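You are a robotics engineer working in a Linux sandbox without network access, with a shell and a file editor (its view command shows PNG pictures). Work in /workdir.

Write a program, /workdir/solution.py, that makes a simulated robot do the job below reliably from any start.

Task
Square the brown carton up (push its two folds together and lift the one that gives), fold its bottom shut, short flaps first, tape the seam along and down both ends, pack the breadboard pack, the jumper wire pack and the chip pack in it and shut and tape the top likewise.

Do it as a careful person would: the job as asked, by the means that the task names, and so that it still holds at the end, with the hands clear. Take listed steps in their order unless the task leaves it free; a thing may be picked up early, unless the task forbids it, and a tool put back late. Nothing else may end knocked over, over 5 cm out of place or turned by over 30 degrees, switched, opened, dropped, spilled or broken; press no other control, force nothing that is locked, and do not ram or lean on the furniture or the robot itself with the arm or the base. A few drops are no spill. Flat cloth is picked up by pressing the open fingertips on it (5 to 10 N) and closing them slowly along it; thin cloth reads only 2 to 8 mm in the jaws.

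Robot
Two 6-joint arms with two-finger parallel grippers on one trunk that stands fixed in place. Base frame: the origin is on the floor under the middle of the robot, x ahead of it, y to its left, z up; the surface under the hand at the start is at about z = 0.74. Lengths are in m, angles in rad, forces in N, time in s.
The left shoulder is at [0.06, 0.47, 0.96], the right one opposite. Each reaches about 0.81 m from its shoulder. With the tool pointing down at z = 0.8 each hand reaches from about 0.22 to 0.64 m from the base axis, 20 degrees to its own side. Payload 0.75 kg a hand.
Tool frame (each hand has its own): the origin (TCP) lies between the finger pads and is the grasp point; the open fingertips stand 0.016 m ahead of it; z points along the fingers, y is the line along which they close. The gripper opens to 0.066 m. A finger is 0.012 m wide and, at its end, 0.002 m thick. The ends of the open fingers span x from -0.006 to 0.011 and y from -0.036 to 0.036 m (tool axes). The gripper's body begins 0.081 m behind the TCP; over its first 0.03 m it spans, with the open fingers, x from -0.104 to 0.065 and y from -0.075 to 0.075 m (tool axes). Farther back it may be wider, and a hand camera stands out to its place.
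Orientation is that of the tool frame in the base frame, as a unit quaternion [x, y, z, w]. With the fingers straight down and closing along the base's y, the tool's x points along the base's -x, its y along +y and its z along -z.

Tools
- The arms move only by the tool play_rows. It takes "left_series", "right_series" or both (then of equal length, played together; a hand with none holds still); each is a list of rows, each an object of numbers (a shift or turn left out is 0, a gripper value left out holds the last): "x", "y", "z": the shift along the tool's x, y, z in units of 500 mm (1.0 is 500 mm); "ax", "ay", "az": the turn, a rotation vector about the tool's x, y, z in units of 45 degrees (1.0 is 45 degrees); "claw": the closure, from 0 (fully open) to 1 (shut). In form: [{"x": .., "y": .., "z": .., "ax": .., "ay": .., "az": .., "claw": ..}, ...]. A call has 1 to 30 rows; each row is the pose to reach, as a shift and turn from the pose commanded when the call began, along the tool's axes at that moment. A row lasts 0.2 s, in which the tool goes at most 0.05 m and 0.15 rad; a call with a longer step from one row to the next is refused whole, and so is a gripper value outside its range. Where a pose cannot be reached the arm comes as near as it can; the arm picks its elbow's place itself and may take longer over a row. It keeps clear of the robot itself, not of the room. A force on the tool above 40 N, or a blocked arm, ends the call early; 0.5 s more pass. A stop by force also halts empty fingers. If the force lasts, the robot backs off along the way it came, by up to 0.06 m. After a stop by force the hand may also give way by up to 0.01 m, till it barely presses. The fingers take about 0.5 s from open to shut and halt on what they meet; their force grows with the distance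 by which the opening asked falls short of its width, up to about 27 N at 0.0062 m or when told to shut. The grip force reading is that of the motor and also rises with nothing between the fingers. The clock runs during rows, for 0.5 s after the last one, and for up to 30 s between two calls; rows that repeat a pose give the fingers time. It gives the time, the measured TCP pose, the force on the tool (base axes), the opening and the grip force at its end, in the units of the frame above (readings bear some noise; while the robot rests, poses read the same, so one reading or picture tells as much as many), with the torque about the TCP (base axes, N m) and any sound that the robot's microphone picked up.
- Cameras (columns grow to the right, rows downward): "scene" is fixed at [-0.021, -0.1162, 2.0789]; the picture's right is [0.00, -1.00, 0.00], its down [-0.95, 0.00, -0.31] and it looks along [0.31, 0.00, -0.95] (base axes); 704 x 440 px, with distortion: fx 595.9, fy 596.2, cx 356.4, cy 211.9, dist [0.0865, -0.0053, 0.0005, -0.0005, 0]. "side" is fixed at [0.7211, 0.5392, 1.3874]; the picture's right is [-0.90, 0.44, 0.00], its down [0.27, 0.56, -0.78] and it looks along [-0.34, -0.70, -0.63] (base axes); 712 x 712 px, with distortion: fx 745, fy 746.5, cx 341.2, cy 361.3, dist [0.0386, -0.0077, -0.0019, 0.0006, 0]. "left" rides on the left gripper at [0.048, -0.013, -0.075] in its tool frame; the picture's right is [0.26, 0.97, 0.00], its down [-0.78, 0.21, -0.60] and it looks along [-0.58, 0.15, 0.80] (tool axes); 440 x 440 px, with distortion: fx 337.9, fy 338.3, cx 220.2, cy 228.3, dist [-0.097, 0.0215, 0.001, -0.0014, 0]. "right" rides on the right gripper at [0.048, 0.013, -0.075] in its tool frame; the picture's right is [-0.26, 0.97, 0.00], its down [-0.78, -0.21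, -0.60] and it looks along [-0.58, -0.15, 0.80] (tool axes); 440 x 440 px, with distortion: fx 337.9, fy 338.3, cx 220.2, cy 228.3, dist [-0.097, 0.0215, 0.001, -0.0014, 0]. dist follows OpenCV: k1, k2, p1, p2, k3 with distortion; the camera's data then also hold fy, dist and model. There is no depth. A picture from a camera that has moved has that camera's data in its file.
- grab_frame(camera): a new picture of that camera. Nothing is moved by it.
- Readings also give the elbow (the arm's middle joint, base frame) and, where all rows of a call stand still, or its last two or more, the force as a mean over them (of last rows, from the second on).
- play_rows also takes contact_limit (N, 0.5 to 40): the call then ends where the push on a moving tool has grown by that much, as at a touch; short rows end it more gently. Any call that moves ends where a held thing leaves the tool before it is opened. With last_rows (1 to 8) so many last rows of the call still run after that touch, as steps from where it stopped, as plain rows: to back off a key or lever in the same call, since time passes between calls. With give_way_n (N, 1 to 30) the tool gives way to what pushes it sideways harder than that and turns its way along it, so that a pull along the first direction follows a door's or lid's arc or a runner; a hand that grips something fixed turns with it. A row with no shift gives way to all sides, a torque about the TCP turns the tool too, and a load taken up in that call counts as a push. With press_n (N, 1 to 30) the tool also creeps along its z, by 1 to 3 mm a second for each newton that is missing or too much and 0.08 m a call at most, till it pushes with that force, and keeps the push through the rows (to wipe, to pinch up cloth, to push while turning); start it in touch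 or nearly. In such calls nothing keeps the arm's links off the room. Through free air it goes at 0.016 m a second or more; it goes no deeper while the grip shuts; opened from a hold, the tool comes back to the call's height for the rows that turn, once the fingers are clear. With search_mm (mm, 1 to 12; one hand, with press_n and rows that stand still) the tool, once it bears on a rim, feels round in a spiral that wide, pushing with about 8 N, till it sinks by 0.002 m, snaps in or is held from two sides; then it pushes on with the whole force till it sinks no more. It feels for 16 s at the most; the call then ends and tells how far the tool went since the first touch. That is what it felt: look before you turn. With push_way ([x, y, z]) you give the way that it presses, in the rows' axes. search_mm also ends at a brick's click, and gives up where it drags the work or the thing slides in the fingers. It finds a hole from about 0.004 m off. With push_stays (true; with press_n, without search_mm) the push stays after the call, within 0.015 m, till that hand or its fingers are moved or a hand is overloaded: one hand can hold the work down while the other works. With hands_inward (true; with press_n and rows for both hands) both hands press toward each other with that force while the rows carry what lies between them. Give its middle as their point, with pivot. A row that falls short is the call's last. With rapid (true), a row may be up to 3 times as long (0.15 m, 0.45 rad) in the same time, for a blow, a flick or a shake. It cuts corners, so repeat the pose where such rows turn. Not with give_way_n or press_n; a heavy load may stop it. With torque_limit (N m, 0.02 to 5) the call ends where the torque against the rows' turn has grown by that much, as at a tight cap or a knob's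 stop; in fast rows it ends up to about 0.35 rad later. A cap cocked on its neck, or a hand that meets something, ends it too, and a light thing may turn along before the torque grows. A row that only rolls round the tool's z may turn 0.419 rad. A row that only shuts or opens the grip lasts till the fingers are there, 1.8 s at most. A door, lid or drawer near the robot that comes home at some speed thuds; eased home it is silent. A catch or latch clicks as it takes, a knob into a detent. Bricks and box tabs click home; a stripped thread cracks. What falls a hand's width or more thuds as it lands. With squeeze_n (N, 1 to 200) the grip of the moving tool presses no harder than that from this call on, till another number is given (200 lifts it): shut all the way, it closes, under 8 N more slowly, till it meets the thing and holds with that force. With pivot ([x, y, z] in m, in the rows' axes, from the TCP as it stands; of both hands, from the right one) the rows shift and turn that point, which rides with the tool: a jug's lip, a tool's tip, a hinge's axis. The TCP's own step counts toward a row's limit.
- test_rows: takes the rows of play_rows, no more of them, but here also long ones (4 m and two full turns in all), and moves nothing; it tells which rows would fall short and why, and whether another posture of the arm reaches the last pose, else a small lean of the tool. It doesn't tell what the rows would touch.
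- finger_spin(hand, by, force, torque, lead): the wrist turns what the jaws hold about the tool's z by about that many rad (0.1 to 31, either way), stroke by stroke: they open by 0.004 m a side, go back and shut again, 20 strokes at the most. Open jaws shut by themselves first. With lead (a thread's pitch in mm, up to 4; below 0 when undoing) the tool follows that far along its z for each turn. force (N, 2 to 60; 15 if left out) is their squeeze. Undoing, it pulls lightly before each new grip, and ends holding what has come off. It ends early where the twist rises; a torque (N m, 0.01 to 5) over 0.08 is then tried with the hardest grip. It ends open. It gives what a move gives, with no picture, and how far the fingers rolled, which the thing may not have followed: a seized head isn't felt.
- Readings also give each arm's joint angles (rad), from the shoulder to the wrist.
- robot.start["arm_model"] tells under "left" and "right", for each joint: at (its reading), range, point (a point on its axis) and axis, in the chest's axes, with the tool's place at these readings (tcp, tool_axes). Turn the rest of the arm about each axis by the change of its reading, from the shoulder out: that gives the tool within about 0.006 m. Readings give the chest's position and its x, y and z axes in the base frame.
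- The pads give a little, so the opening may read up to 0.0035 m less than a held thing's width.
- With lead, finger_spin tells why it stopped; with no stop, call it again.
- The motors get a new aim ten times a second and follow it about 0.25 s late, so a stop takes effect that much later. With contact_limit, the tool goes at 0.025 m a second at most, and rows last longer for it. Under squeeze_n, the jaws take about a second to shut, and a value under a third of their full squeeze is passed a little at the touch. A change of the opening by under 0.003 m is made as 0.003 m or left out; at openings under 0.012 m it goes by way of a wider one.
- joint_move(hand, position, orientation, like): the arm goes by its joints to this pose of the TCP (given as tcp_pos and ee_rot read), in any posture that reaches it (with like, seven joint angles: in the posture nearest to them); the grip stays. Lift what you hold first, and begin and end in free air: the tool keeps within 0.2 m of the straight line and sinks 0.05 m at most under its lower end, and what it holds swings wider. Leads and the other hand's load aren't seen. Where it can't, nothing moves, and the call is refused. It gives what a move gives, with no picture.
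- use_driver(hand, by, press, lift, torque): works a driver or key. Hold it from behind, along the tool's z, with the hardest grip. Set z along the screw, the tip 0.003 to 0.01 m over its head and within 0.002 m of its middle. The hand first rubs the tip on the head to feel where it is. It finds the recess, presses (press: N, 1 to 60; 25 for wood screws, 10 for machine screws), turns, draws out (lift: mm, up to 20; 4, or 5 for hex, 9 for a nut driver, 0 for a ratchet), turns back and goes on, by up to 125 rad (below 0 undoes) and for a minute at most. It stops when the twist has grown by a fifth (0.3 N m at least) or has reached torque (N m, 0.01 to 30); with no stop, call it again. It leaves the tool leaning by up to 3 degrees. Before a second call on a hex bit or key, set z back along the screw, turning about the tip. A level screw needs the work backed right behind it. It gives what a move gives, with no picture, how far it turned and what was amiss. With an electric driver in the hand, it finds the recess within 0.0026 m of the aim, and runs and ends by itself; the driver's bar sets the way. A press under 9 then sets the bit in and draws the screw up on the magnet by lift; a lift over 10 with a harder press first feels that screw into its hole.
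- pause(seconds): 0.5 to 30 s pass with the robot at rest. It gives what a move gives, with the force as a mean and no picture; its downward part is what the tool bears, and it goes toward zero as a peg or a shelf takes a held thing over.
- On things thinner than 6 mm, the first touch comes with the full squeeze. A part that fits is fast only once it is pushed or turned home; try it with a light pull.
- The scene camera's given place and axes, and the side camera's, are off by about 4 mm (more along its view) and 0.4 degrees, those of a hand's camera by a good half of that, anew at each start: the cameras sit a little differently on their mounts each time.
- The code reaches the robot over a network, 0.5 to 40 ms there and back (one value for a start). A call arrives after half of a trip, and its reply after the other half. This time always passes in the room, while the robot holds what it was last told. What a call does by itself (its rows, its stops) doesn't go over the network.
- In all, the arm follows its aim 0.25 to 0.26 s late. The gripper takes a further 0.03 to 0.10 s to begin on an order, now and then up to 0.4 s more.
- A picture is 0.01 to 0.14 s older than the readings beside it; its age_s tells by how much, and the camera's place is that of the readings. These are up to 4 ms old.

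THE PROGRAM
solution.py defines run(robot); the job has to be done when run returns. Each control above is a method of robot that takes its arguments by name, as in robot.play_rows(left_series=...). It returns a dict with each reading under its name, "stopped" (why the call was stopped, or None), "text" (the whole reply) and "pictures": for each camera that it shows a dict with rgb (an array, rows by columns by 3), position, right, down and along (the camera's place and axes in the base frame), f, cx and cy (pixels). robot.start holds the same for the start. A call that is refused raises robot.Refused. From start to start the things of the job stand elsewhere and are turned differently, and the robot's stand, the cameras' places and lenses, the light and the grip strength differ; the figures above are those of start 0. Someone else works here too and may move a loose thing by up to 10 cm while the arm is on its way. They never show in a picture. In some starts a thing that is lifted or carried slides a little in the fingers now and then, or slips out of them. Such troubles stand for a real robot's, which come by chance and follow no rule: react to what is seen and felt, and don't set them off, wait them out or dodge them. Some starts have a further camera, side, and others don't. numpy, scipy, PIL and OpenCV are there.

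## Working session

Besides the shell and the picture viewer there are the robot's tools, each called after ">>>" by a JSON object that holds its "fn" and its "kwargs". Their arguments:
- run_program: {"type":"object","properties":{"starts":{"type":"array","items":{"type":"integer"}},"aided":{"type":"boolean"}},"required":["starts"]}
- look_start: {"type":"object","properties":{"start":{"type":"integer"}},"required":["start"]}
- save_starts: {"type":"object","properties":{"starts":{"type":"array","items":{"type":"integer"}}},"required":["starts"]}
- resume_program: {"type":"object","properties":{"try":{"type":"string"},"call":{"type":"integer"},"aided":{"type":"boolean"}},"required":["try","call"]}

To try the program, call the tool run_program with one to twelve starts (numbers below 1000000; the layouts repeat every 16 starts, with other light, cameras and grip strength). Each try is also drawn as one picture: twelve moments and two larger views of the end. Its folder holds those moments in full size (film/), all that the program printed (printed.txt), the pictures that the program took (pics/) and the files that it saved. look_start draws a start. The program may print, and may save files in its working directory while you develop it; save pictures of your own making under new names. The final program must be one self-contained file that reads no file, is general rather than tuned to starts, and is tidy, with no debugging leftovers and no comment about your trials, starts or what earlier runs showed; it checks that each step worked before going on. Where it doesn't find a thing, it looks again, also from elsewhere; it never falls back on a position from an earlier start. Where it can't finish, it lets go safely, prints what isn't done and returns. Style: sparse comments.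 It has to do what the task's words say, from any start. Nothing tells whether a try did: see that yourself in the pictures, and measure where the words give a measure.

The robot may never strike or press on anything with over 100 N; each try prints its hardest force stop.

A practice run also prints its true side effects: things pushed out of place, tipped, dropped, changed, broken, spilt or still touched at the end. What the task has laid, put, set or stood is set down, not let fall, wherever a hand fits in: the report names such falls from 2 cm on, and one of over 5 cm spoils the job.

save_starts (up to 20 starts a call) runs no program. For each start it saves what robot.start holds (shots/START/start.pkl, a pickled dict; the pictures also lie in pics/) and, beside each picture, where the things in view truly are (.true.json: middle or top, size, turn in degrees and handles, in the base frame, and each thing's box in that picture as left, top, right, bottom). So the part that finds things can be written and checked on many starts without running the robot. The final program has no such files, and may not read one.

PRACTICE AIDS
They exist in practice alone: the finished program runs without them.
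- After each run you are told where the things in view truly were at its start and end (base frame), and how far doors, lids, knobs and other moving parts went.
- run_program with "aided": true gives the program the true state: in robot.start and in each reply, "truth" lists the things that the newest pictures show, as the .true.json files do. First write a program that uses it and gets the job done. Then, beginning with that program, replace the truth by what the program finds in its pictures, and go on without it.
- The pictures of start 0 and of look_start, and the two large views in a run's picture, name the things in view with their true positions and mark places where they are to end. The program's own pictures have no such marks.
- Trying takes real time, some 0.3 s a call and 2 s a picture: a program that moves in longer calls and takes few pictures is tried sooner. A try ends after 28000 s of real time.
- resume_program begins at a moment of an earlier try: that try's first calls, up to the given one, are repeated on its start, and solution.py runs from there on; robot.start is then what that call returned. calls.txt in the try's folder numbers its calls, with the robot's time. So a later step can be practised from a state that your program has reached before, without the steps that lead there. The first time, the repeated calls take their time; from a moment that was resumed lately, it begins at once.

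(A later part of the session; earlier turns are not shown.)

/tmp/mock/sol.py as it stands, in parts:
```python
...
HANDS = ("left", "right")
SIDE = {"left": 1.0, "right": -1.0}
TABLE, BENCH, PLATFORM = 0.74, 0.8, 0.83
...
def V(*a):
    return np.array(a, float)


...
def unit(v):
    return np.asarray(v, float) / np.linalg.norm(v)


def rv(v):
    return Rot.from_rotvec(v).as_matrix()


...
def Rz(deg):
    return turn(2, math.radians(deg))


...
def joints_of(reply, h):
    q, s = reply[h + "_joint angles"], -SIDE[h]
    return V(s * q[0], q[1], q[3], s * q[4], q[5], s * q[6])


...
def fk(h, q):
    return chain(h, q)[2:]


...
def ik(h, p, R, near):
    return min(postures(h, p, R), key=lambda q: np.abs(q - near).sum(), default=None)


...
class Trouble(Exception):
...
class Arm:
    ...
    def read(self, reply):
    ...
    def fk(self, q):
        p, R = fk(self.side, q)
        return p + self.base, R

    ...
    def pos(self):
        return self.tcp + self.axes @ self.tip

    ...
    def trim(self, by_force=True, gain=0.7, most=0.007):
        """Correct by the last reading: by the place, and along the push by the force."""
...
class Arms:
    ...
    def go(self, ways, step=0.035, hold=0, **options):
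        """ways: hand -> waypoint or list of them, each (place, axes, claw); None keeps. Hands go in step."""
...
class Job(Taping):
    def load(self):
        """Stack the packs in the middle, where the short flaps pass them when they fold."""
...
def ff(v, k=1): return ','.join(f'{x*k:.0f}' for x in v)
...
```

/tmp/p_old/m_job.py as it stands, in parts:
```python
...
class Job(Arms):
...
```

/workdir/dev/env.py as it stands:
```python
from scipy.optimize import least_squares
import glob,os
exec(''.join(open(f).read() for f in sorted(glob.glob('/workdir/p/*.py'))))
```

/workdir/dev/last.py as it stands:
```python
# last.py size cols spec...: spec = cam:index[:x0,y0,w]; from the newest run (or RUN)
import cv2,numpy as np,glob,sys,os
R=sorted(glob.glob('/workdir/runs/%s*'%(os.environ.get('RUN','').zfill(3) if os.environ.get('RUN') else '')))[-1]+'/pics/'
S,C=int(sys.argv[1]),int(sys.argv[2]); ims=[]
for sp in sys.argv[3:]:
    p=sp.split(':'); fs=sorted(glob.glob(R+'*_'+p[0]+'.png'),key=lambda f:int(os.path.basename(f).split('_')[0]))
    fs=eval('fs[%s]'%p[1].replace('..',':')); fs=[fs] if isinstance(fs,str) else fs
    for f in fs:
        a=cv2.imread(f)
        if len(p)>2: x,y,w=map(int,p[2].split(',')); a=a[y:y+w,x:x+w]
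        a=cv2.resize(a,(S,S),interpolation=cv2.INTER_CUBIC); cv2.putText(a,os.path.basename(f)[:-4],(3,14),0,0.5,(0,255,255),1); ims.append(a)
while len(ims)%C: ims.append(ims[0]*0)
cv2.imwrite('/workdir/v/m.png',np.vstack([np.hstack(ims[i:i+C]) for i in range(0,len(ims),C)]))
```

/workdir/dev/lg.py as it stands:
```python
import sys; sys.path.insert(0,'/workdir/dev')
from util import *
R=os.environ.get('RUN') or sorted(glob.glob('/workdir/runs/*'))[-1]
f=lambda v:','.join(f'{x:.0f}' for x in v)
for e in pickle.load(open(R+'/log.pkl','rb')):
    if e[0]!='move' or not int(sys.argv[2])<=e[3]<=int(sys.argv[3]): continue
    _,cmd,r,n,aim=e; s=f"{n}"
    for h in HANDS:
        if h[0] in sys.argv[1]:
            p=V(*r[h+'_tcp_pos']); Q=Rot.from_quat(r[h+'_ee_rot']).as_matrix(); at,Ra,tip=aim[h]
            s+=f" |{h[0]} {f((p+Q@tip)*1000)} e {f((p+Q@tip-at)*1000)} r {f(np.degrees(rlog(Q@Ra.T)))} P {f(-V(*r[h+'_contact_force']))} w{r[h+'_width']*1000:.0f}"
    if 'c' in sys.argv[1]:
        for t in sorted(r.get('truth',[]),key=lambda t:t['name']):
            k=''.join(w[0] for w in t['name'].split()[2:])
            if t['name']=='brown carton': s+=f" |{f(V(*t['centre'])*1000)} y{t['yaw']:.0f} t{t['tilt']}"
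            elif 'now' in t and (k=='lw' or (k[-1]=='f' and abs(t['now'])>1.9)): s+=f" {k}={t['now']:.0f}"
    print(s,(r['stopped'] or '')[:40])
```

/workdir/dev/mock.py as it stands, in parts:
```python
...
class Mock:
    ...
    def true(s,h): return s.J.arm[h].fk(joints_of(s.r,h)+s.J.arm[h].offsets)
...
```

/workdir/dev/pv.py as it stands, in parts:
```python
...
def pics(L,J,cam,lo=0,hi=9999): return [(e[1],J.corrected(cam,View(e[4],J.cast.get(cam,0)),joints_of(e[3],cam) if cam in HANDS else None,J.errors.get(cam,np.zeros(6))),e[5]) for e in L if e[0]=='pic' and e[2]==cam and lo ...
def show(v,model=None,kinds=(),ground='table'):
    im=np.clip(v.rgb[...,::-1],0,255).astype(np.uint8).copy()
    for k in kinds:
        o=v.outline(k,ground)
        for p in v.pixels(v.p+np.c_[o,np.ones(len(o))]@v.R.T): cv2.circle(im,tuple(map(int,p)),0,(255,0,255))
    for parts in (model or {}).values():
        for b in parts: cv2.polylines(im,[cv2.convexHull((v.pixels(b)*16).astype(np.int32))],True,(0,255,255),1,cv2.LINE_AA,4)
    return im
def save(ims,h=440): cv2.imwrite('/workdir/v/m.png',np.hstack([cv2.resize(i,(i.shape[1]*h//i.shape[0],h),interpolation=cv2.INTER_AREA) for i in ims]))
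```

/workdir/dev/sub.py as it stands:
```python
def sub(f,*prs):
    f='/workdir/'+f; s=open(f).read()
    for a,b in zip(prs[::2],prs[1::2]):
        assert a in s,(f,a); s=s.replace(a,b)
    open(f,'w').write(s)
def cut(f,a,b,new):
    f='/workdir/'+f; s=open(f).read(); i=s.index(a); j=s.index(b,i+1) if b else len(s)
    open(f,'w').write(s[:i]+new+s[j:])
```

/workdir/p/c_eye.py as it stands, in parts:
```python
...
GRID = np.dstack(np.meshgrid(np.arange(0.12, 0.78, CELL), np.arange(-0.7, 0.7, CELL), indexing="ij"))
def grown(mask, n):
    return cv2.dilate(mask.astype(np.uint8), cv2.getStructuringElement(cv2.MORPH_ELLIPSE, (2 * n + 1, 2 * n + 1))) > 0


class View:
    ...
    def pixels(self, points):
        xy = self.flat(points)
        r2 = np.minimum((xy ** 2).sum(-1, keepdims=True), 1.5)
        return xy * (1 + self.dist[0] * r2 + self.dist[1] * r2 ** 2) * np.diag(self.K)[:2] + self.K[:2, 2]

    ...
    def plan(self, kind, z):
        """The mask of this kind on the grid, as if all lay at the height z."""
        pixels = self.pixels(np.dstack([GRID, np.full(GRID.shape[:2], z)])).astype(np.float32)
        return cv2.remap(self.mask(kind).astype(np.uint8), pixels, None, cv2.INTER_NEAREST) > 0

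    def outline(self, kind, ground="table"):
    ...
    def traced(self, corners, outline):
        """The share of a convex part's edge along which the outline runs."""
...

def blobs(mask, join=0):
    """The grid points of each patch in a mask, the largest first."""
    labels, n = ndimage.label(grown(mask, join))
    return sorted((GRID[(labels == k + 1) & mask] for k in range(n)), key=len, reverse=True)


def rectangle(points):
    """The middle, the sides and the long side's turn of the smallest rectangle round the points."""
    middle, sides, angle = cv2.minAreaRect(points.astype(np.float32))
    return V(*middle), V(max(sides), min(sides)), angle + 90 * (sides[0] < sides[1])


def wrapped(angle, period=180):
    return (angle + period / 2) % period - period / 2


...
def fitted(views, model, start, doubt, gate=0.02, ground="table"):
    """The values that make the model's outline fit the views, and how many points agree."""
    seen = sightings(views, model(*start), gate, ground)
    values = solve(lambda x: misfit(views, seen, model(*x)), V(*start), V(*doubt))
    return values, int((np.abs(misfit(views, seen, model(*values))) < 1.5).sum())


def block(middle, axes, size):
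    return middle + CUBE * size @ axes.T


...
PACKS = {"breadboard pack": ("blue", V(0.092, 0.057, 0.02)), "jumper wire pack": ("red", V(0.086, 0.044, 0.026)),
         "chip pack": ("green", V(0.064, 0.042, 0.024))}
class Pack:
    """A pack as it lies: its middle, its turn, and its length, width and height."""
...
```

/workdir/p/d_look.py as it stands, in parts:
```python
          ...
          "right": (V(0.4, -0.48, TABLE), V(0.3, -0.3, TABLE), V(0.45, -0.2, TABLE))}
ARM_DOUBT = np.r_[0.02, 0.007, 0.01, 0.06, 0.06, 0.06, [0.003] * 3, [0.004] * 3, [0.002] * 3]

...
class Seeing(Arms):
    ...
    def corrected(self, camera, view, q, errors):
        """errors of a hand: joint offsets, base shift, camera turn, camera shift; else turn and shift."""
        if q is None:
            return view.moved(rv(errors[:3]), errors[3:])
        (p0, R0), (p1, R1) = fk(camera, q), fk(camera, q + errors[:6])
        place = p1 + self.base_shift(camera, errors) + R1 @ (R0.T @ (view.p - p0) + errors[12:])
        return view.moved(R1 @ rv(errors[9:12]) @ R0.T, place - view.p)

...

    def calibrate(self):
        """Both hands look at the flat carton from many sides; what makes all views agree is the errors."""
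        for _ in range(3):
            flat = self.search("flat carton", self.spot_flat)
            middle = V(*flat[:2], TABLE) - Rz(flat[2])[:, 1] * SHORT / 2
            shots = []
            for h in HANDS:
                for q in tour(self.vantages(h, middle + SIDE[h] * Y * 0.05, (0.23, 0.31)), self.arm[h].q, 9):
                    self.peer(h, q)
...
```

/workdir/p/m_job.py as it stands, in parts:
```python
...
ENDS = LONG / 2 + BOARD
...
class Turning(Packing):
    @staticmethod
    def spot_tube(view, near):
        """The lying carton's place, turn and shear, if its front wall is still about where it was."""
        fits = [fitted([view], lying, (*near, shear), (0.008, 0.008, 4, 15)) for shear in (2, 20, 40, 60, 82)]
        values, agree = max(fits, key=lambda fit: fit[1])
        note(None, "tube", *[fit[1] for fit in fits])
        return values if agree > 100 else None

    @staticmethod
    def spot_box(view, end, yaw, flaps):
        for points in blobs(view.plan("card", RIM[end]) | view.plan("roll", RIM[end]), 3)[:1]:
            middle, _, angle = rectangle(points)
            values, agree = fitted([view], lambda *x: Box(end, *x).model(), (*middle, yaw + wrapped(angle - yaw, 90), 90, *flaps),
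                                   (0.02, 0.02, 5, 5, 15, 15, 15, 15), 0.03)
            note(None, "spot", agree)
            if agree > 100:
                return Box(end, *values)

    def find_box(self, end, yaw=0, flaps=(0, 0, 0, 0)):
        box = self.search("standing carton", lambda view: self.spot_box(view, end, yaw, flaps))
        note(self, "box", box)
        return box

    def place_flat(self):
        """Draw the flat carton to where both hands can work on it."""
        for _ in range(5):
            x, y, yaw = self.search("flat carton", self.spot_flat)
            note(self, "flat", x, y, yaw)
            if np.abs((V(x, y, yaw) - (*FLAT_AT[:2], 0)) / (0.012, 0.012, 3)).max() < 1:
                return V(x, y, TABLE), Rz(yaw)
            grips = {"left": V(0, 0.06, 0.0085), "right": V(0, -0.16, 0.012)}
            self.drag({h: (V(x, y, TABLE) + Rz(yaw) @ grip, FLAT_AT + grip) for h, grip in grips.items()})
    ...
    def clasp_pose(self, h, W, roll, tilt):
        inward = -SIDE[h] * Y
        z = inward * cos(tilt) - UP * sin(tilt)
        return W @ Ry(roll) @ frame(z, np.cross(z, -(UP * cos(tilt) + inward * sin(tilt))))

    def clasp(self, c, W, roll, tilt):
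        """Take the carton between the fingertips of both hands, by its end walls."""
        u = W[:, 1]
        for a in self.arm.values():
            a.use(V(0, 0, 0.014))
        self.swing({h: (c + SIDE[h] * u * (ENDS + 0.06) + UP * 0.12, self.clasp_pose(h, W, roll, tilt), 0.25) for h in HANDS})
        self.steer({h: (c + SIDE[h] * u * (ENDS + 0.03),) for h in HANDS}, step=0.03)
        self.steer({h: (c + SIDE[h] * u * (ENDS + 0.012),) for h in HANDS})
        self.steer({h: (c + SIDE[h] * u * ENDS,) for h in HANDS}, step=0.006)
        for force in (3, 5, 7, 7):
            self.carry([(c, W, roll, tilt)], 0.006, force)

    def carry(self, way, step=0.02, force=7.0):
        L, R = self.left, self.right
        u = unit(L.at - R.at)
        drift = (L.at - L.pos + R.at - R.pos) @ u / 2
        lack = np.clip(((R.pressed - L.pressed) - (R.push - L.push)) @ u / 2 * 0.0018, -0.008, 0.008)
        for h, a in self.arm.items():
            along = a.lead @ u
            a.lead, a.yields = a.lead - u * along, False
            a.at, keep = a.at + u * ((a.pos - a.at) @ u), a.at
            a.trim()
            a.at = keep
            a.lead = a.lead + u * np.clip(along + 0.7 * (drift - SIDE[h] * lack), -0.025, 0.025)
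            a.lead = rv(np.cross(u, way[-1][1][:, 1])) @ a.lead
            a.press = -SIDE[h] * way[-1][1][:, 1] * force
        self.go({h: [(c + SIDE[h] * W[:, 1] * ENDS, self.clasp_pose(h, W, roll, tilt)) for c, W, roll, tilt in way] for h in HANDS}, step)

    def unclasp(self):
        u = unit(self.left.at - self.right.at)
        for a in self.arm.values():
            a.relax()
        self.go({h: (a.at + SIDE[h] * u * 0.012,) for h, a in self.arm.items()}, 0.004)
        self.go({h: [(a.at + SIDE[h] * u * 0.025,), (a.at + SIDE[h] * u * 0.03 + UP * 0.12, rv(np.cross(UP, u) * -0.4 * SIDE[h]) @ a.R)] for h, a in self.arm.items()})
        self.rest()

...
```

>>> {"fn": "resume_program", "kwargs": {"try": "060_start7", "call": 342, "aided": true}}

```text
start 7: the program ran to its end; ended at 539 s after 31 calls; force stops 0; side effects: none; picture: runs/062_start7/film.png
truly, at the start (base frame, m): brown carton middle [0.362, -0.149, 0.742], turned -113.0 degrees; breadboard pack middle [0.525, -0.008, 0.75], turned -11.0 degrees; brown carton inside top [0.321, -0.132, 0.813], turned -113.0 degrees; jumper wire pack middle [0.411, 0.019, 0.753], turned -162.0 degrees; chip pack middle [0.388, 0.096, 0.752], turned 8.0 degrees; brown carton back top flap middle [0.386, -0.312, 0.751], turned to 0.0 degrees (shut 90.0, open 0.0); brown carton back wall middle [0.306, -0.278, 0.751], turned to 178.0 degrees (shut 90.0, open 0.0); brown carton front top flap middle [0.441, -0.184, 0.742], turned to 0.0 degrees (shut 90.0, open 0.0); brown carton left top flap middle [0.45, -0.154, 0.748], turned to 0.0 degrees (shut 90.0, open 0.0); brown carton back bottom flap middle [0.227, -0.244, 0.751], turned to 0.0 degrees (shut 90.0, open 0.0);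 brown carton left wall middle [0.374, -0.122, 0.748], turned to 2.0 degrees (shut 90.0, open 0.0); brown carton front bottom flap middle [0.283, -0.115, 0.742], turned to 0.0 degrees (shut 90.0, open 0.0); brown carton left bottom flap middle [0.298, -0.089, 0.748], turned to 0.0 degrees (shut 90.0, open 0.0); red tape gun middle [0.499, -0.485, 0.769], turned 15.0 degrees
truly, at the end (base frame, m): brown carton middle [0.436, 0.011, 0.792], turned -93.0 degrees; breadboard pack middle [0.372, 0.562, 0.81], turned 1.0 degrees; brown carton inside top [0.364, 0.015, 0.748], turned -93.0 degrees; jumper wire pack middle [0.369, 0.476, 0.813], turned -180.0 degrees; chip pack middle [0.369, 0.391, 0.812], turned 0.0 degrees; red meter lead plug middle [0.557, 0.537, 0.84], turned -90.0 degrees; black meter lead plug middle [0.557, 0.563, 0.84], turned -90.0 degrees; multimeter selector middle [0.61, 0.55, 0.838], turned to 0.0 degrees (shut 0.0, open 120.0); multimeter middle [0.62, 0.55, 0.817], turned -90.0 degrees; long glass fuse middle [0.59, 0.475, 0.803], turned -5.0 degrees; green penlight cell middle [0.579, 0.655, 0.807], turned -86.0 degrees; grey penlight cell middle [0.539, 0.655, 0.807], turned -86.0 degrees; black meter probe middle [0.596, 0.415, 0.806], turned -90.0 degrees; cement power resistor middle [0.49, 0.655, 0.804], turned -93.0 degrees; red meter lead middle [0.57, 0.358, 0.806]; red meter probe middle [0.596, 0.36, 0.806], turned -90.0 degrees
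truly, parts that move: brown carton back top flap turns from 90 (shut) to 0 (open) degrees: 0 at the start, 0 to 0.9 on the way, 0.8 at the end; brown carton back wall turns from 90 (shut) to 0 (open) degrees: 178 at the start, 92.4 to 178 on the way, 92.4 at the end; brown carton front top flap turns from 90 (shut) to 0 (open) degrees: 0 at the start, -0.1 to 0 on the way, -0.1 at the end; brown carton left top flap turns from 90 (shut) to 0 (open) degrees: 0 at the start, 0 to 1.4 on the way, 1.4 at the end; brown carton back bottom flap turns from 90 (shut) to 0 (open) degrees: 0 at the start, 0 to 90 on the way, 90 at the end; brown carton left wall turns from 90 (shut) to 0 (open) degrees: 2 at the start, 2 to 87.6 on the way, 87.6 at the end; brown carton front bottom flap turns from 90 (shut) to 0 (open) degrees: 0 at the start, 0 to 90.1 on the way, 90.1 at the end; brown carton left bottom flap turns from 90 (shut) to 0 (open) degrees: 0 at the start, 0 to 89.8 on the way, 89.7 at the end
spot 175
<box@343> 362,-82,842 y-3 s88 2,2,0,3 | true 362,-80,842,-3 <@343> lbf=90 lw=88 | 434,-81,792 y-93 t90 
spot 176
<box@373> 363,11,842 y-2 s88 2,1,-1,4 | true 364,12,842,-3 <@373> | 436,11,792 y-93 t90 
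EXC TypeError("'NoneType' object is not subscriptable") [('s_load', 1466), ('load', 1345)] call 373
```

```bash
cd /workdir && python3 dev/lg.py lrc 344 373 | cut -c1-170; python3 dev/last.py 330 4 left:0..4
```

```text
344 |l 371,79,930 e 2,-3,2 r -2,-2,4 P 2,-2,1 w50 |r 358,-246,927 e 3,-1,-1 r 1,1,0 P 0,-0,-0 w50 |434,-81,792 y-93 t90 bbf=90 fbf=90 lbf=90 lw=88 rbf=90 
345 |l 372,54,808 e 4,2,0 r -1,-2,4 P 3,-2,-2 w50 |r 361,-215,809 e 5,-0,1 r 1,1,-0 P -1,0,-2 w50 |434,-81,792 y-93 t90 bbf=90 fbf=90 lbf=90 lw=88 rbf=90 
346 |l 369,33,808 e 1,-1,1 r -1,-2,4 P 2,-2,-1 w50 |r 361,-195,809 e 4,2,1 r 1,1,-0 P 2,1,-1 w50 |434,-81,792 y-93 t90 bbf=90 fbf=90 lbf=90 lw=88 rbf=90 
347 |l 372,24,809 e 5,2,1 r -1,-2,4 P 2,-4,0 w50 |r 364,-187,807 e 6,-2,-1 r 1,1,-1 P 2,3,-1 w50 |432,-83,792 y-95 t90 bbf=90 fbf=90 lbf=90 lw=88 rbf=90 
348 |l 367,23,808 e 0,1,0 r -1,-1,4 P -3,3,2 w50 |r 359,-188,807 e 1,-3,-0 r 1,1,-0 P -1,-2,2 w50 |432,-85,792 y-95 t90 bbf=90 fbf=90 lbf=90 lw=88 rbf=90 
349 |l 372,23,811 e 5,1,3 r -1,-2,4 P 2,-10,-1 w50 |r 364,-187,807 e 6,-2,-0 r 1,1,-0 P 3,10,-1 w50 |432,-84,792 y-95 t90 bbf=90 fbf=90 lbf=90 lw=88 rbf=90 
350 |l 366,23,808 e -1,1,1 r -1,-2,4 P -4,-1,1 w50 |r 358,-188,808 e 0,-2,0 r 1,1,-0 P -2,2,2 w50 |432,-84,792 y-95 t90 bbf=90 fbf=90 lbf=90 lw=88 rbf=90 
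351 |l 373,23,811 e 6,1,4 r -1,-2,4 P 4,-13,-1 w50 |r 363,-187,809 e 6,-2,1 r 1,1,-0 P 2,11,-0 w50 |432,-84,792 y-95 t90 bbf=90 fbf=90 lbf=90 lw=88 rbf=90 
352 |l 358,46,810 e -2,1,1 r -1,-2,4 P -3,-1,2 w50 |r 357,-166,810 e 3,-4,1 r 1,1,-1 P 2,7,-2 w50 |433,-63,792 y-95 t90 bbf=90 fbf=90 lbf=90 lw=88 rbf=90 
353 |l 358,71,808 e 5,3,-0 r -0,-2,4 P -3,-5,2 w50 |r 353,-142,808 e 4,-3,-1 r 0,1,-0 P 2,10,-2 w50 |435,-37,792 y-94 t90 bbf=90 fbf=90 lbf=90 lw=88 rbf=90 
354 |l 351,95,809 e 4,4,0 r -0,-2,4 P -2,-5,1 w50 |r 349,-120,808 e 5,-3,-0 r 0,1,-1 P 2,9,-1 w50 |435,-14,792 y-93 t90 bbf=90 fbf=90 lbf=90 lw=88 rbf=90 
355 |l 343,119,809 e 3,6,1 r -0,-2,4 P -2,-4,2 w50 |r 343,-97,809 e 3,-3,1 r 1,1,-0 P 3,9,-2 w50 |436,11,792 y-93 t90 bbf=90 fbf=90 lbf=90 lw=88 rbf=90 
356 |l 341,132,807 e 1,4,-3 r 0,-2,4 P -2,1,2 w50 |r 343,-108,807 e 4,-0,-3 r 0,1,-0 P -2,-2,3 w50 |436,11,792 y-93 t90 bbf=90 fbf=90 lbf=90 lw=88 rbf=90 
357 |l 339,152,932 e -2,-6,2 r -3,-2,3 P -1,0,0 w50 |r 341,-138,930 e 2,-1,0 r -0,1,-0 P -0,-1,1 w50 |436,11,792 y-93 t90 bbf=90 fbf=90 lbf=90 lw=88 rbf=90 
358 |l 236,264,1059 e -4,-6,-1 r -3,-2,2 P -2,2,-0 w66 |r 242,-449,1060 e 2,1,0 r 1,0,0 P -1,0,-1 w66 |436,11,792 y-93 t90 bbf=90 lbf=90 lw=88 Traceback (most recent call last):
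  File "/workdir/dev/lg.py", line 16, in <module>
    elif 'now' in t and (k=='lw' or (k[-1]=='f' and abs(t['now'])>1.9)): s+=f" {k}={t['now']:.0f}"
                                     ~^^^^
IndexError: string index out of range
```

View /workdir/v/m.png

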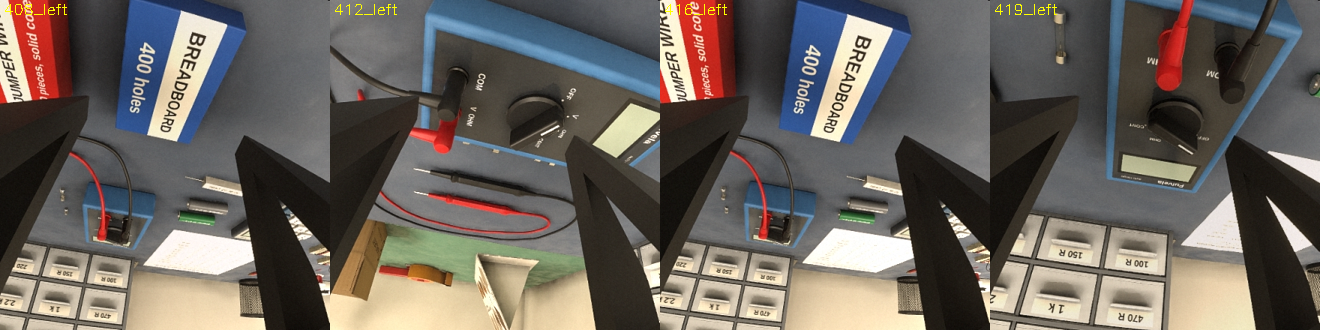

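```bash
cd /workdir && cat > /tmp/q.py <<'E'
exec(open('/workdir/dev/env.py').read())
import pickle,io
class U(pickle.Unpickler):
    def persistent_load(s,n): return globals()[n]
for run,rng in (('062_start7',range(346,357)),('060_start7',range(318,327)),('058_start7',range(301,311))):
  M=pickle.load(open(f'/workdir/runs/{run}/marks.pkl','rb'))
  for n in rng:
    S=U(io.BytesIO(M[str(n)][1])).load(); L,R=S['left'],S['right']; u=unit(L.at-R.at)
    c={a.side:(lambda p,Q:p+Q@a.tip)(*a.fk(ik(a.side,*a.cmd,a.q)+a.offsets)) for a in (L,R)}
    print(run[:3],n,'gap',round((L.pos-R.pos)@u*1e3),'cmd',np.round([(c['left']-L.pos)@u*1e3,(c['right']-R.pos)@u*1e3]),'lead',np.round([L.lead@u*1e3,R.lead@u*1e3]),'P',np.round([L.push@u,R.push@u]),'z',np.round([L.pos[2]*1e3,R.pos[2]*1e3]),'dq',np.round((ik('left',*L.cmd,L.q)+L.offsets-L.q)*1e3))
E
python3 /tmp/q.py
```

```text
062 346 gap 228 cmd [-5.  2.] lead [-1.  1.] P [-1.  1.] z [806. 808.] dq [  0. -10. -14.   1.   1.  -6.]
062 347 gap 212 cmd [-8.  4.] lead [ 0. -1.] P [-4.  3.] z [807. 806.] dq [ -7.  -9. -19.   2.   8. -12.]
062 348 gap 211 cmd [-5.  2.] lead [ 4. -6.] P [ 3. -2.] z [806. 807.] dq [ -6. -40.   6.  -8.   2.   6.]
062 349 gap 211 cmd [-18.  13.] lead [-1. -0.] P [-10.  11.] z [809. 807.] dq [-31. -13. -20. -15.  -5.   1.]
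062 350 gap 211 cmd [-13.   9.] lead [ 4. -6.] P [-1.  2.] z [806. 808.] dq [-24. -40.  -1. -12.  -2.   7.]
062 351 gap 211 cmd [-22.  17.] lead [-1. -0.] P [-13.  11.] z [809. 809.] dq [-39.  -9. -28. -11.   6.  -8.]
062 352 gap 211 cmd [-11.  13.] lead [ 4. -6.] P [-1.  7.] z [809. 810.] dq [-15. -36.  -0. -17.  -4.   7.]
062 353 gap 211 cmd [-14.  17.] lead [ 2. -1.] P [-5. 10.] z [808. 808.] dq [-24. -38.   1. -29.  -9.  14.]
062 354 gap 211 cmd [-12.  17.] lead [ 2. -2.] P [-5.  9.] z [809. 809.] dq [-23. -38.   4. -35.  -8.  18.]
062 355 gap 211 cmd [-12.  17.] lead [ 3. -2.] P [-4.  9.] z [810. 810.] dq [-23. -33.  -3. -17.  -2.   2.]
062 356 gap 234 cmd [-2.  1.] lead [0. 0.] P [ 1. -2.] z [808. 808.] dq [  5. -29.  -1.   2.   4.  -4.]
060 318 gap 214 cmd [-7.  7.] lead [1. 1.] P [-6.  5.] z [878. 877.] dq [ -9.  -6. -18.  -5.  -1.  -7.]
060 319 gap 216 cmd [-3.  3.] lead [ 7. -4.] P [2. 0.] z [877. 877.] dq [ -5. -31.  -1.   5.   4.  -0.]
060 320 gap 213 cmd [-11.  12.] lead [ 1. -1.] P [-12.  12.] z [878. 879.] dq [-20. -10. -23.  -7.  -3. -15.]
060 321 gap 214 cmd [-4.  9.] lead [ 8. -6.] P [-2.  4.] z [878. 878.] dq [ -9. -37.   6.  -7.   6.  -3.]
060 322 gap 214 cmd [-12.  17.] lead [3. 0.] P [-15.  13.] z [877. 878.] dq [-23. -12. -23. -14.   2. -14.]
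060 323 gap 215 cmd [-3.  8.] lead [ 9. -5.] P [-2.  3.] z [897. 895.] dq [ -3. -36.   1.  -5.   0.  -8.]
060 324 gap 214 cmd [-11.  17.] lead [4. 0.] P [-12.  10.] z [918. 916.] dq [-19.  -5. -22.  -3.   7. -15.]
060 325 gap 215 cmd [-6.  9.] lead [10. -4.] P [-2.  4.] z [912. 916.] dq [-15. -36.   0. -10.   5.  -5.]
060 326 gap 212 cmd [-9. 14.] lead [4. 1.] P [-8.  9.] z [914. 917.] dq [-26. -11.  -3. -19.   6.  -1.]
058 301 gap 230 cmd [-6. -0.] lead [-1.  0.] P [-3.  0.] z [878. 873.] dq [  0.  -3. -14.  13.  -1. -12.]
058 302 gap 212 cmd [-7.  3.] lead [-1. -1.] P [-5.  2.] z [875. 875.] dq [  3.  -7. -15.   6.  -5.  -6.]
058 303 gap 211 cmd [-3.  6.] lead [ 5. -4.] P [3. 1.] z [874. 876.] dq [  0. -39.   4.   0.  -7.   1.]
058 304 gap 211 cmd [-11.  21.] lead [-1.  1.] P [-11.   9.] z [876. 878.] dq [ 11. -11. -26.  -2.  -4.   2.]
058 305 gap 212 cmd [-5. 19.] lead [ 6. -4.] P [-1.  4.] z [877. 881.] dq [  6. -39.   3.   2. -13.   0.]
058 306 gap 212 cmd [-13.  28.] lead [0. 1.] P [-14.  11.] z [877. 876.] dq [ 14. -13. -25.   1. -10.   2.]
058 307 gap 211 cmd [-6. 16.] lead [ 6. -4.] P [0. 5.] z [880. 877.] dq [  3. -35.  -4. -10.  -8.  12.]
058 308 gap 211 cmd [-12.  25.] lead [-1.  1.] P [-11.   8.] z [879. 878.] dq [-12. -10. -29.   1.  -2.  -8.]
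058 309 gap 211 cmd [-11.  18.] lead [ 4. -1.] P [-9.  7.] z [880. 878.] dq [-17.  -9. -21. -13.  -0.   6.]
058 310 gap 211 cmd [-14.  13.] lead [ 5. -2.] P [-8.  4.] z [879. 879.] dq [-22.  -6. -22. -15.   0.  10.]
```

```bash
cd /workdir
cat dev/pv.py; cat > /tmp/e.py <<'E'
exec(open('dev/sub.py').read())
cut('p/m_job.py','    def carry(','    def unclasp','''    def carry(self, way, step=0.02, force=7.0):
        """way: the poses of the point between the hands. The hands are aimed at the walls where they are."""
        L, R = self.left, self.right
        u, onward = unit(L.at - R.at), way[-1][1][:, 1]
        wide = (L.pos - R.pos) @ u / 2 - ENDS
        if wide < -0.006:
            raise Trouble("the carton is not between the hands")
        shift = np.clip((L.lead + R.lead + 0.7 * (L.at - L.pos + R.at - R.pos)) @ u / 2, -0.015, 0.015)
        for h, a in self.arm.items():
            a.lead, a.yields = a.lead - u * (a.lead @ u), False
            a.at, keep = a.at + u * ((a.pos - a.at) @ u), a.at
            a.trim()
            a.at, a.press = keep, -SIDE[h] * onward * force
            a.lead = rv(np.cross(u, onward)) @ (a.lead + u * (shift + SIDE[h] * wide))
        self.go({h: [(c + SIDE[h] * W[:, 1] * ENDS, self.clasp_pose(h, W, roll, tilt)) for c, W, roll, tilt in way] for h in HANDS}, step)

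''')
sub('p/m_job.py','for force in (3, 5, 7, 7):','for force in (3, 5, 7):')
cut('p/d_look.py','    @staticmethod\n    def spot_pack','    def calibrate','''    @staticmethod
    def spot_pack(view, name, near=None):
        """The pack, or None; with `near`, only if it is within 15 cm of that place."""
        kind, size = PACKS[name]
        best, found = 0.4, None
        for ground, z in (("table", TABLE), ("bench", BENCH)):
            seen = view.plan(kind, z + size[2]) & ((GRID[..., 1] > 0.2) == (ground == "bench"))
            for points in blobs(seen, 7)[:4]:
                middle, sides, yaw = rectangle(points)
                if len(points) < 60 or sides[0] > size[0] + 0.05 or (near is not None and np.linalg.norm(middle - near[:2]) > 0.15):
                    continue
                for lie in (size, size[[0, 2, 1]], size[[1, 2, 0]]):
                    model = lambda x, y, turn: {kind: block(V(x, y, z + lie[2] / 2), Rz(turn), lie)[None]}
                    for start in (yaw, yaw + 90):
                        (x, y, turn), _ = fitted([view], model, (*middle, start), (0.015, 0.015, 20), 0.03, ground)
                        corners = model(x, y, turn)[kind][0]
                        score = view.traced(corners, view.outline(kind, ground)) * (1 if lie is size else 0.8)
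                        if score > best and view.fills(corners, kind):
                            best, found = score, Pack(name, V(x, y, z + lie[2] / 2), turn, lie)
                    if best > 0.6:
                        break
        return found

''')
sub('p/c_eye.py','''

def blobs(''','''
    def fills(self, corners, kind):
        """Whether this kind covers much of a convex part, and ends with it."""
        inside = np.zeros(self.tint.shape[:2], np.uint8)
        cv2.fillConvexPoly(inside, cv2.convexHull(np.round(self.pixels(corners)).astype(np.int32)), 1)
        mask, n = self.mask(kind), max(2, round(inside.sum() ** 0.5 / 12))
        rim = grown(inside, 3 * n) & ~grown(inside, n)
        LAST[:] = [mask[inside > 0].mean(), mask[rim].mean()] if inside.any() else [0, 0]
        return inside.any() and mask[inside > 0].mean() > 0.25 and mask[rim].mean() < 0.05


LAST = []
def blobs(''')
E
python3 /tmp/e.py
cat > dev/packs.py <<'E'
exec(open('/workdir/dev/env.py').read())
import pickle,io,json,sys
class U(pickle.Unpickler):
    def persistent_load(s,n): return globals()[n]
def test(tag,v,T):
    for name in PACKS:
        p=Seeing.spot_pack(v,name); t=T.get(name)
        if t and t['centre'][2]>0.83: continue
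        c=V(*t['centre']) if t else None
        px=v.pixels(c[None])[0] if t else None; vis=t and 10<px[0]<v.rgb.shape[1]-10 and 10<px[1]<v.rgb.shape[0]-10
        if p is not None: v.fills(block(p.middle,Rz(p.yaw),p.size),PACKS[name][0])
        if p is None: print(tag,name[:4],'MISS',ff(c,1e3),ff(px)) if vis else 0; S['miss']+=bool(vis)
        elif not t or np.linalg.norm(p.middle-c)>0.012+0.01*(tag[0]=='s') or abs(wrapped(p.yaw-t['yaw']))>6: print(tag,name[:4],'BAD',ff(p.middle,1e3),t and ff(c,1e3),np.round(LAST,2)); S['bad']+=1
        else: S['ok']+=1; F.append((*LAST,name[:4],tag))
S=dict(ok=0,miss=0,bad=0); F=[]
for a in sys.argv[1:]:
    if a=='shots':
        for n in range(16):
            s=pickle.load(open(f'/workdir/shots/{n}/start.pkl','rb')); T={}
            for f in glob.glob(f'/workdir/shots/{n}/pics/*scene*.true.json'): T.update({t['name']:t for t in json.load(open(f))['things']})
            test(f's{n}',View(s['pictures']['scene']),T)
        continue
    R=glob.glob(f'/workdir/runs/{a}*')[0]; M=pickle.load(open(R+'/marks.pkl','rb')); st=U(io.BytesIO(list(M.values())[-1][1])).load(); J=Job.__new__(Job); J.__dict__.update(st)
    for e in pickle.load(open(R+'/log.pkl','rb')):
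        if e[0]=='pic' and e[2]=='left':
            test(f'{a}@{e[1]}',J.corrected('left',View(e[4],J.cast['left']),joints_of(e[3] if 'left_joint angles' in e[3] else st['reply'],'left'),J.errors['left']),{t['name']:t for t in e[5]})
print(S,[(round(f[0],2),*f[2:]) for f in sorted(F)[:5]],[(round(f[1],3),*f[2:]) for f in sorted(F,key=lambda f:-f[1])[:5]])
E
(python3 dev/packs.py shots 052 > /tmp/a.txt & python3 dev/packs.py 053 061 062 > /tmp/b.txt; wait); cat /tmp/a.txt /tmp/b.txt
```

```text
# helpers to inspect logged pictures: exec this; R, L(og), J (state), views(cam)
import pickle,sys,io
exec(open('/workdir/dev/env.py').read())
def load(run=None):
    R=sorted(glob.glob('/workdir/runs/%s*'%(f'{run:03d}' if run else '')))[-1]
    L=pickle.load(open(R+'/log.pkl','rb')); M=pickle.load(open(R+'/marks.pkl','rb'))
    J=Job.__new__(Job); J.__dict__.update(_U(io.BytesIO(list(M.values())[-1][1])).load()); return L,J
def pics(L,J,cam,lo=0,hi=9999): return [(e[1],J.corrected(cam,View(e[4],J.cast.get(cam,0)),joints_of(e[3],cam) if cam in HANDS else None,J.errors.get(cam,np.zeros(6))),e[5]) for e in L if e[0]=='pic' and e[2]==cam and lo<=e[1]<=hi]
def show(v,model=None,kinds=(),ground='table'):
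    im=np.clip(v.rgb[...,::-1],0,255).astype(np.uint8).copy()
    for k in kinds:
        o=v.outline(k,ground)
        for p in v.pixels(v.p+np.c_[o,np.ones(len(o))]@v.R.T): cv2.circle(im,tuple(map(int,p)),0,(255,0,255))
    for parts in (model or {}).values():
        for b in parts: cv2.polylines(im,[cv2.convexHull((v.pixels(b)*16).astype(np.int32))],True,(0,255,255),1,cv2.LINE_AA,4)
    return im
def save(ims,h=440): cv2.imwrite('/workdir/v/m.png',np.hstack([cv2.resize(i,(i.shape[1]*h//i.shape[0],h),interpolation=cv2.INTER_AREA) for i in ims]))
s2 chip MISS 282,-17,752 300,277
s5 chip MISS 329,44,752 259,254
s7 chip MISS 388,96,752 262,283
s8 jump MISS 375,53,753 332,305
s9 brea MISS 500,91,750 244,173
s10 chip MISS 269,81,752 275,274
s11 chip MISS 248,61,752 365,365
s12 jump MISS 412,163,753 377,368
s14 brea MISS 413,112,750 306,336
s14 chip MISS 315,115,752 342,363
s15 chip MISS 248,77,752 417,365
052@11 jump MISS 418,76,753 28,426
052@15 jump MISS 418,76,753 370,307
{'ok': 45, 'miss': 13, 'bad': 0} [(np.float64(0.27), 'chip', 's3'), (np.float64(0.27), 'chip', 's6'), (np.float64(0.28), 'chip', 's12'), (np.float64(0.28), 'chip', 's4'), (np.float64(0.29), 'jump', 's2')] [(np.float64(0.0), 'brea', 's0'), (np.float64(0.0), 'jump', 's0'), (np.float64(0.0), 'chip', 's0'), (np.float64(0.0), 'brea', 's1'), (np.float64(0.0), 'jump', 's1')]
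053@7 jump MISS 411,19,753 395,23
053@9 brea MISS 525,-8,750 403,277
053@11 jump MISS 411,19,753 414,26
053@58 jump MISS 411,19,753 52,140
061@361 jump MISS 369,476,813 39,77
061@376 chip MISS 369,391,812 48,73
062@360 brea BAD 585,551,810 372,562,810 [0.57 0.  ]
062@360 jump MISS 369,476,813 34,52
062@367 brea BAD 585,553,810 372,562,810 [0.57 0.  ]
062@367 jump MISS 369,476,813 42,53
{'ok': 13, 'miss': 8, 'bad': 2} [(np.float64(0.44), 'brea', '053@74'), (np.float64(0.48), 'jump', '053@13'), (np.float64(0.51), 'jump', '053@17'), (np.float64(0.53), 'jump', '053@74'), (np.float64(0.53), 'chip', '053@58')] [(np.float64(0.0), 'brea', '053@7'), (np.float64(0.0), 'jump', '053@9'), (np.float64(0.0), 'jump', '053@13'), (np.float64(0.0), 'brea', '053@15'), (np.float64(0.0), 'jump', '053@15')]
```

```bash
cd /workdir && cat > /tmp/e.py <<'E'
exec(open('dev/sub.py').read())
sub('p/d_look.py','''((GRID[..., 1] > 0.2) == (ground == "bench"))''','''(ON_BENCH if ground == "bench" else GRID[..., 1] < 0.24)''',
'ARM_DOUBT =','ON_BENCH = (GRID[..., 1] > 0.22) & (GRID[..., 0] < 0.53)\nARM_DOUBT =')
sub('p/c_eye.py','mean() > 0.25 and','mean() > 0.15 and')
E
python3 /tmp/e.py; (python3 dev/packs.py shots 052 > /tmp/a.txt & python3 dev/packs.py 053 061 062 > /tmp/b.txt; wait); cat /tmp/a.txt /tmp/b.txt | sed 's/np.float64//g'
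cat > /tmp/q.py <<'E'
exec(open('/workdir/dev/pv.py').read())
L,J=load(62); n,v,T=pics(L,J,'left')[0]
m={'blue':block(V(.372,.562,.81),Rz(1),PACKS['breadboard pack'][1])[None]}
a=show(v,m,['blue'],'bench'); b=np.dstack([v.mask(k) for k in ('blue','bench','red')]).astype(np.uint8)*255
print(v.cast, v.tint[[30,100,150,200],[330,130,330,230]], v.traced(m['blue'][0],v.outline('blue','bench')))
save([a,b])
E
python3 /tmp/q.py
```

```text
s5 chip MISS 329,44,752 259,254
s7 chip MISS 388,96,752 262,283
s8 jump MISS 375,53,753 332,305
s9 brea MISS 500,91,750 244,173
s10 chip MISS 269,81,752 275,274
s11 chip MISS 248,61,752 365,365
s12 jump MISS 412,163,753 377,368
s14 brea MISS 413,112,750 306,336
s14 chip MISS 315,115,752 342,363
s15 chip MISS 248,77,752 417,365
052@11 jump MISS 418,76,753 28,426
052@15 jump MISS 418,76,753 370,307
{'ok': 46, 'miss': 12, 'bad': 0} [((0.24), 'chip', 's2'), ((0.27), 'chip', 's3'), ((0.27), 'chip', 's6'), ((0.28), 'chip', 's12'), ((0.28), 'chip', 's4')] [((0.0), 'brea', 's0'), ((0.0), 'jump', 's0'), ((0.0), 'chip', 's0'), ((0.0), 'brea', 's1'), ((0.0), 'jump', 's1')]
053@7 jump MISS 411,19,753 395,23
053@9 brea MISS 525,-8,750 403,277
053@11 jump MISS 411,19,753 414,26
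053@58 jump MISS 411,19,753 52,140
061@361 jump MISS 369,476,813 39,77
061@376 chip MISS 369,391,812 48,73
062@360 jump MISS 369,476,813 34,52
062@367 brea MISS 372,562,810 228,102
062@367 jump MISS 369,476,813 42,53
{'ok': 14, 'miss': 9, 'bad': 0} [((0.44), 'brea', '053@74'), ((0.48), 'jump', '053@13'), ((0.51), 'jump', '053@17'), ((0.53), 'jump', '053@74'), ((0.53), 'chip', '053@58')] [((0.0), 'brea', '053@7'), ((0.0), 'jump', '053@9'), ((0.0), 'jump', '053@13'), ((0.0), 'brea', '053@15'), ((0.0), 'jump', '053@15')]
[ 0.0394 -0.0287] [[-0.0362  0.0451]
 [-0.0106  0.0024]
 [-0.0655  0.0393]
 [-0.0546  0.0566]] 0.1935483870967742
```

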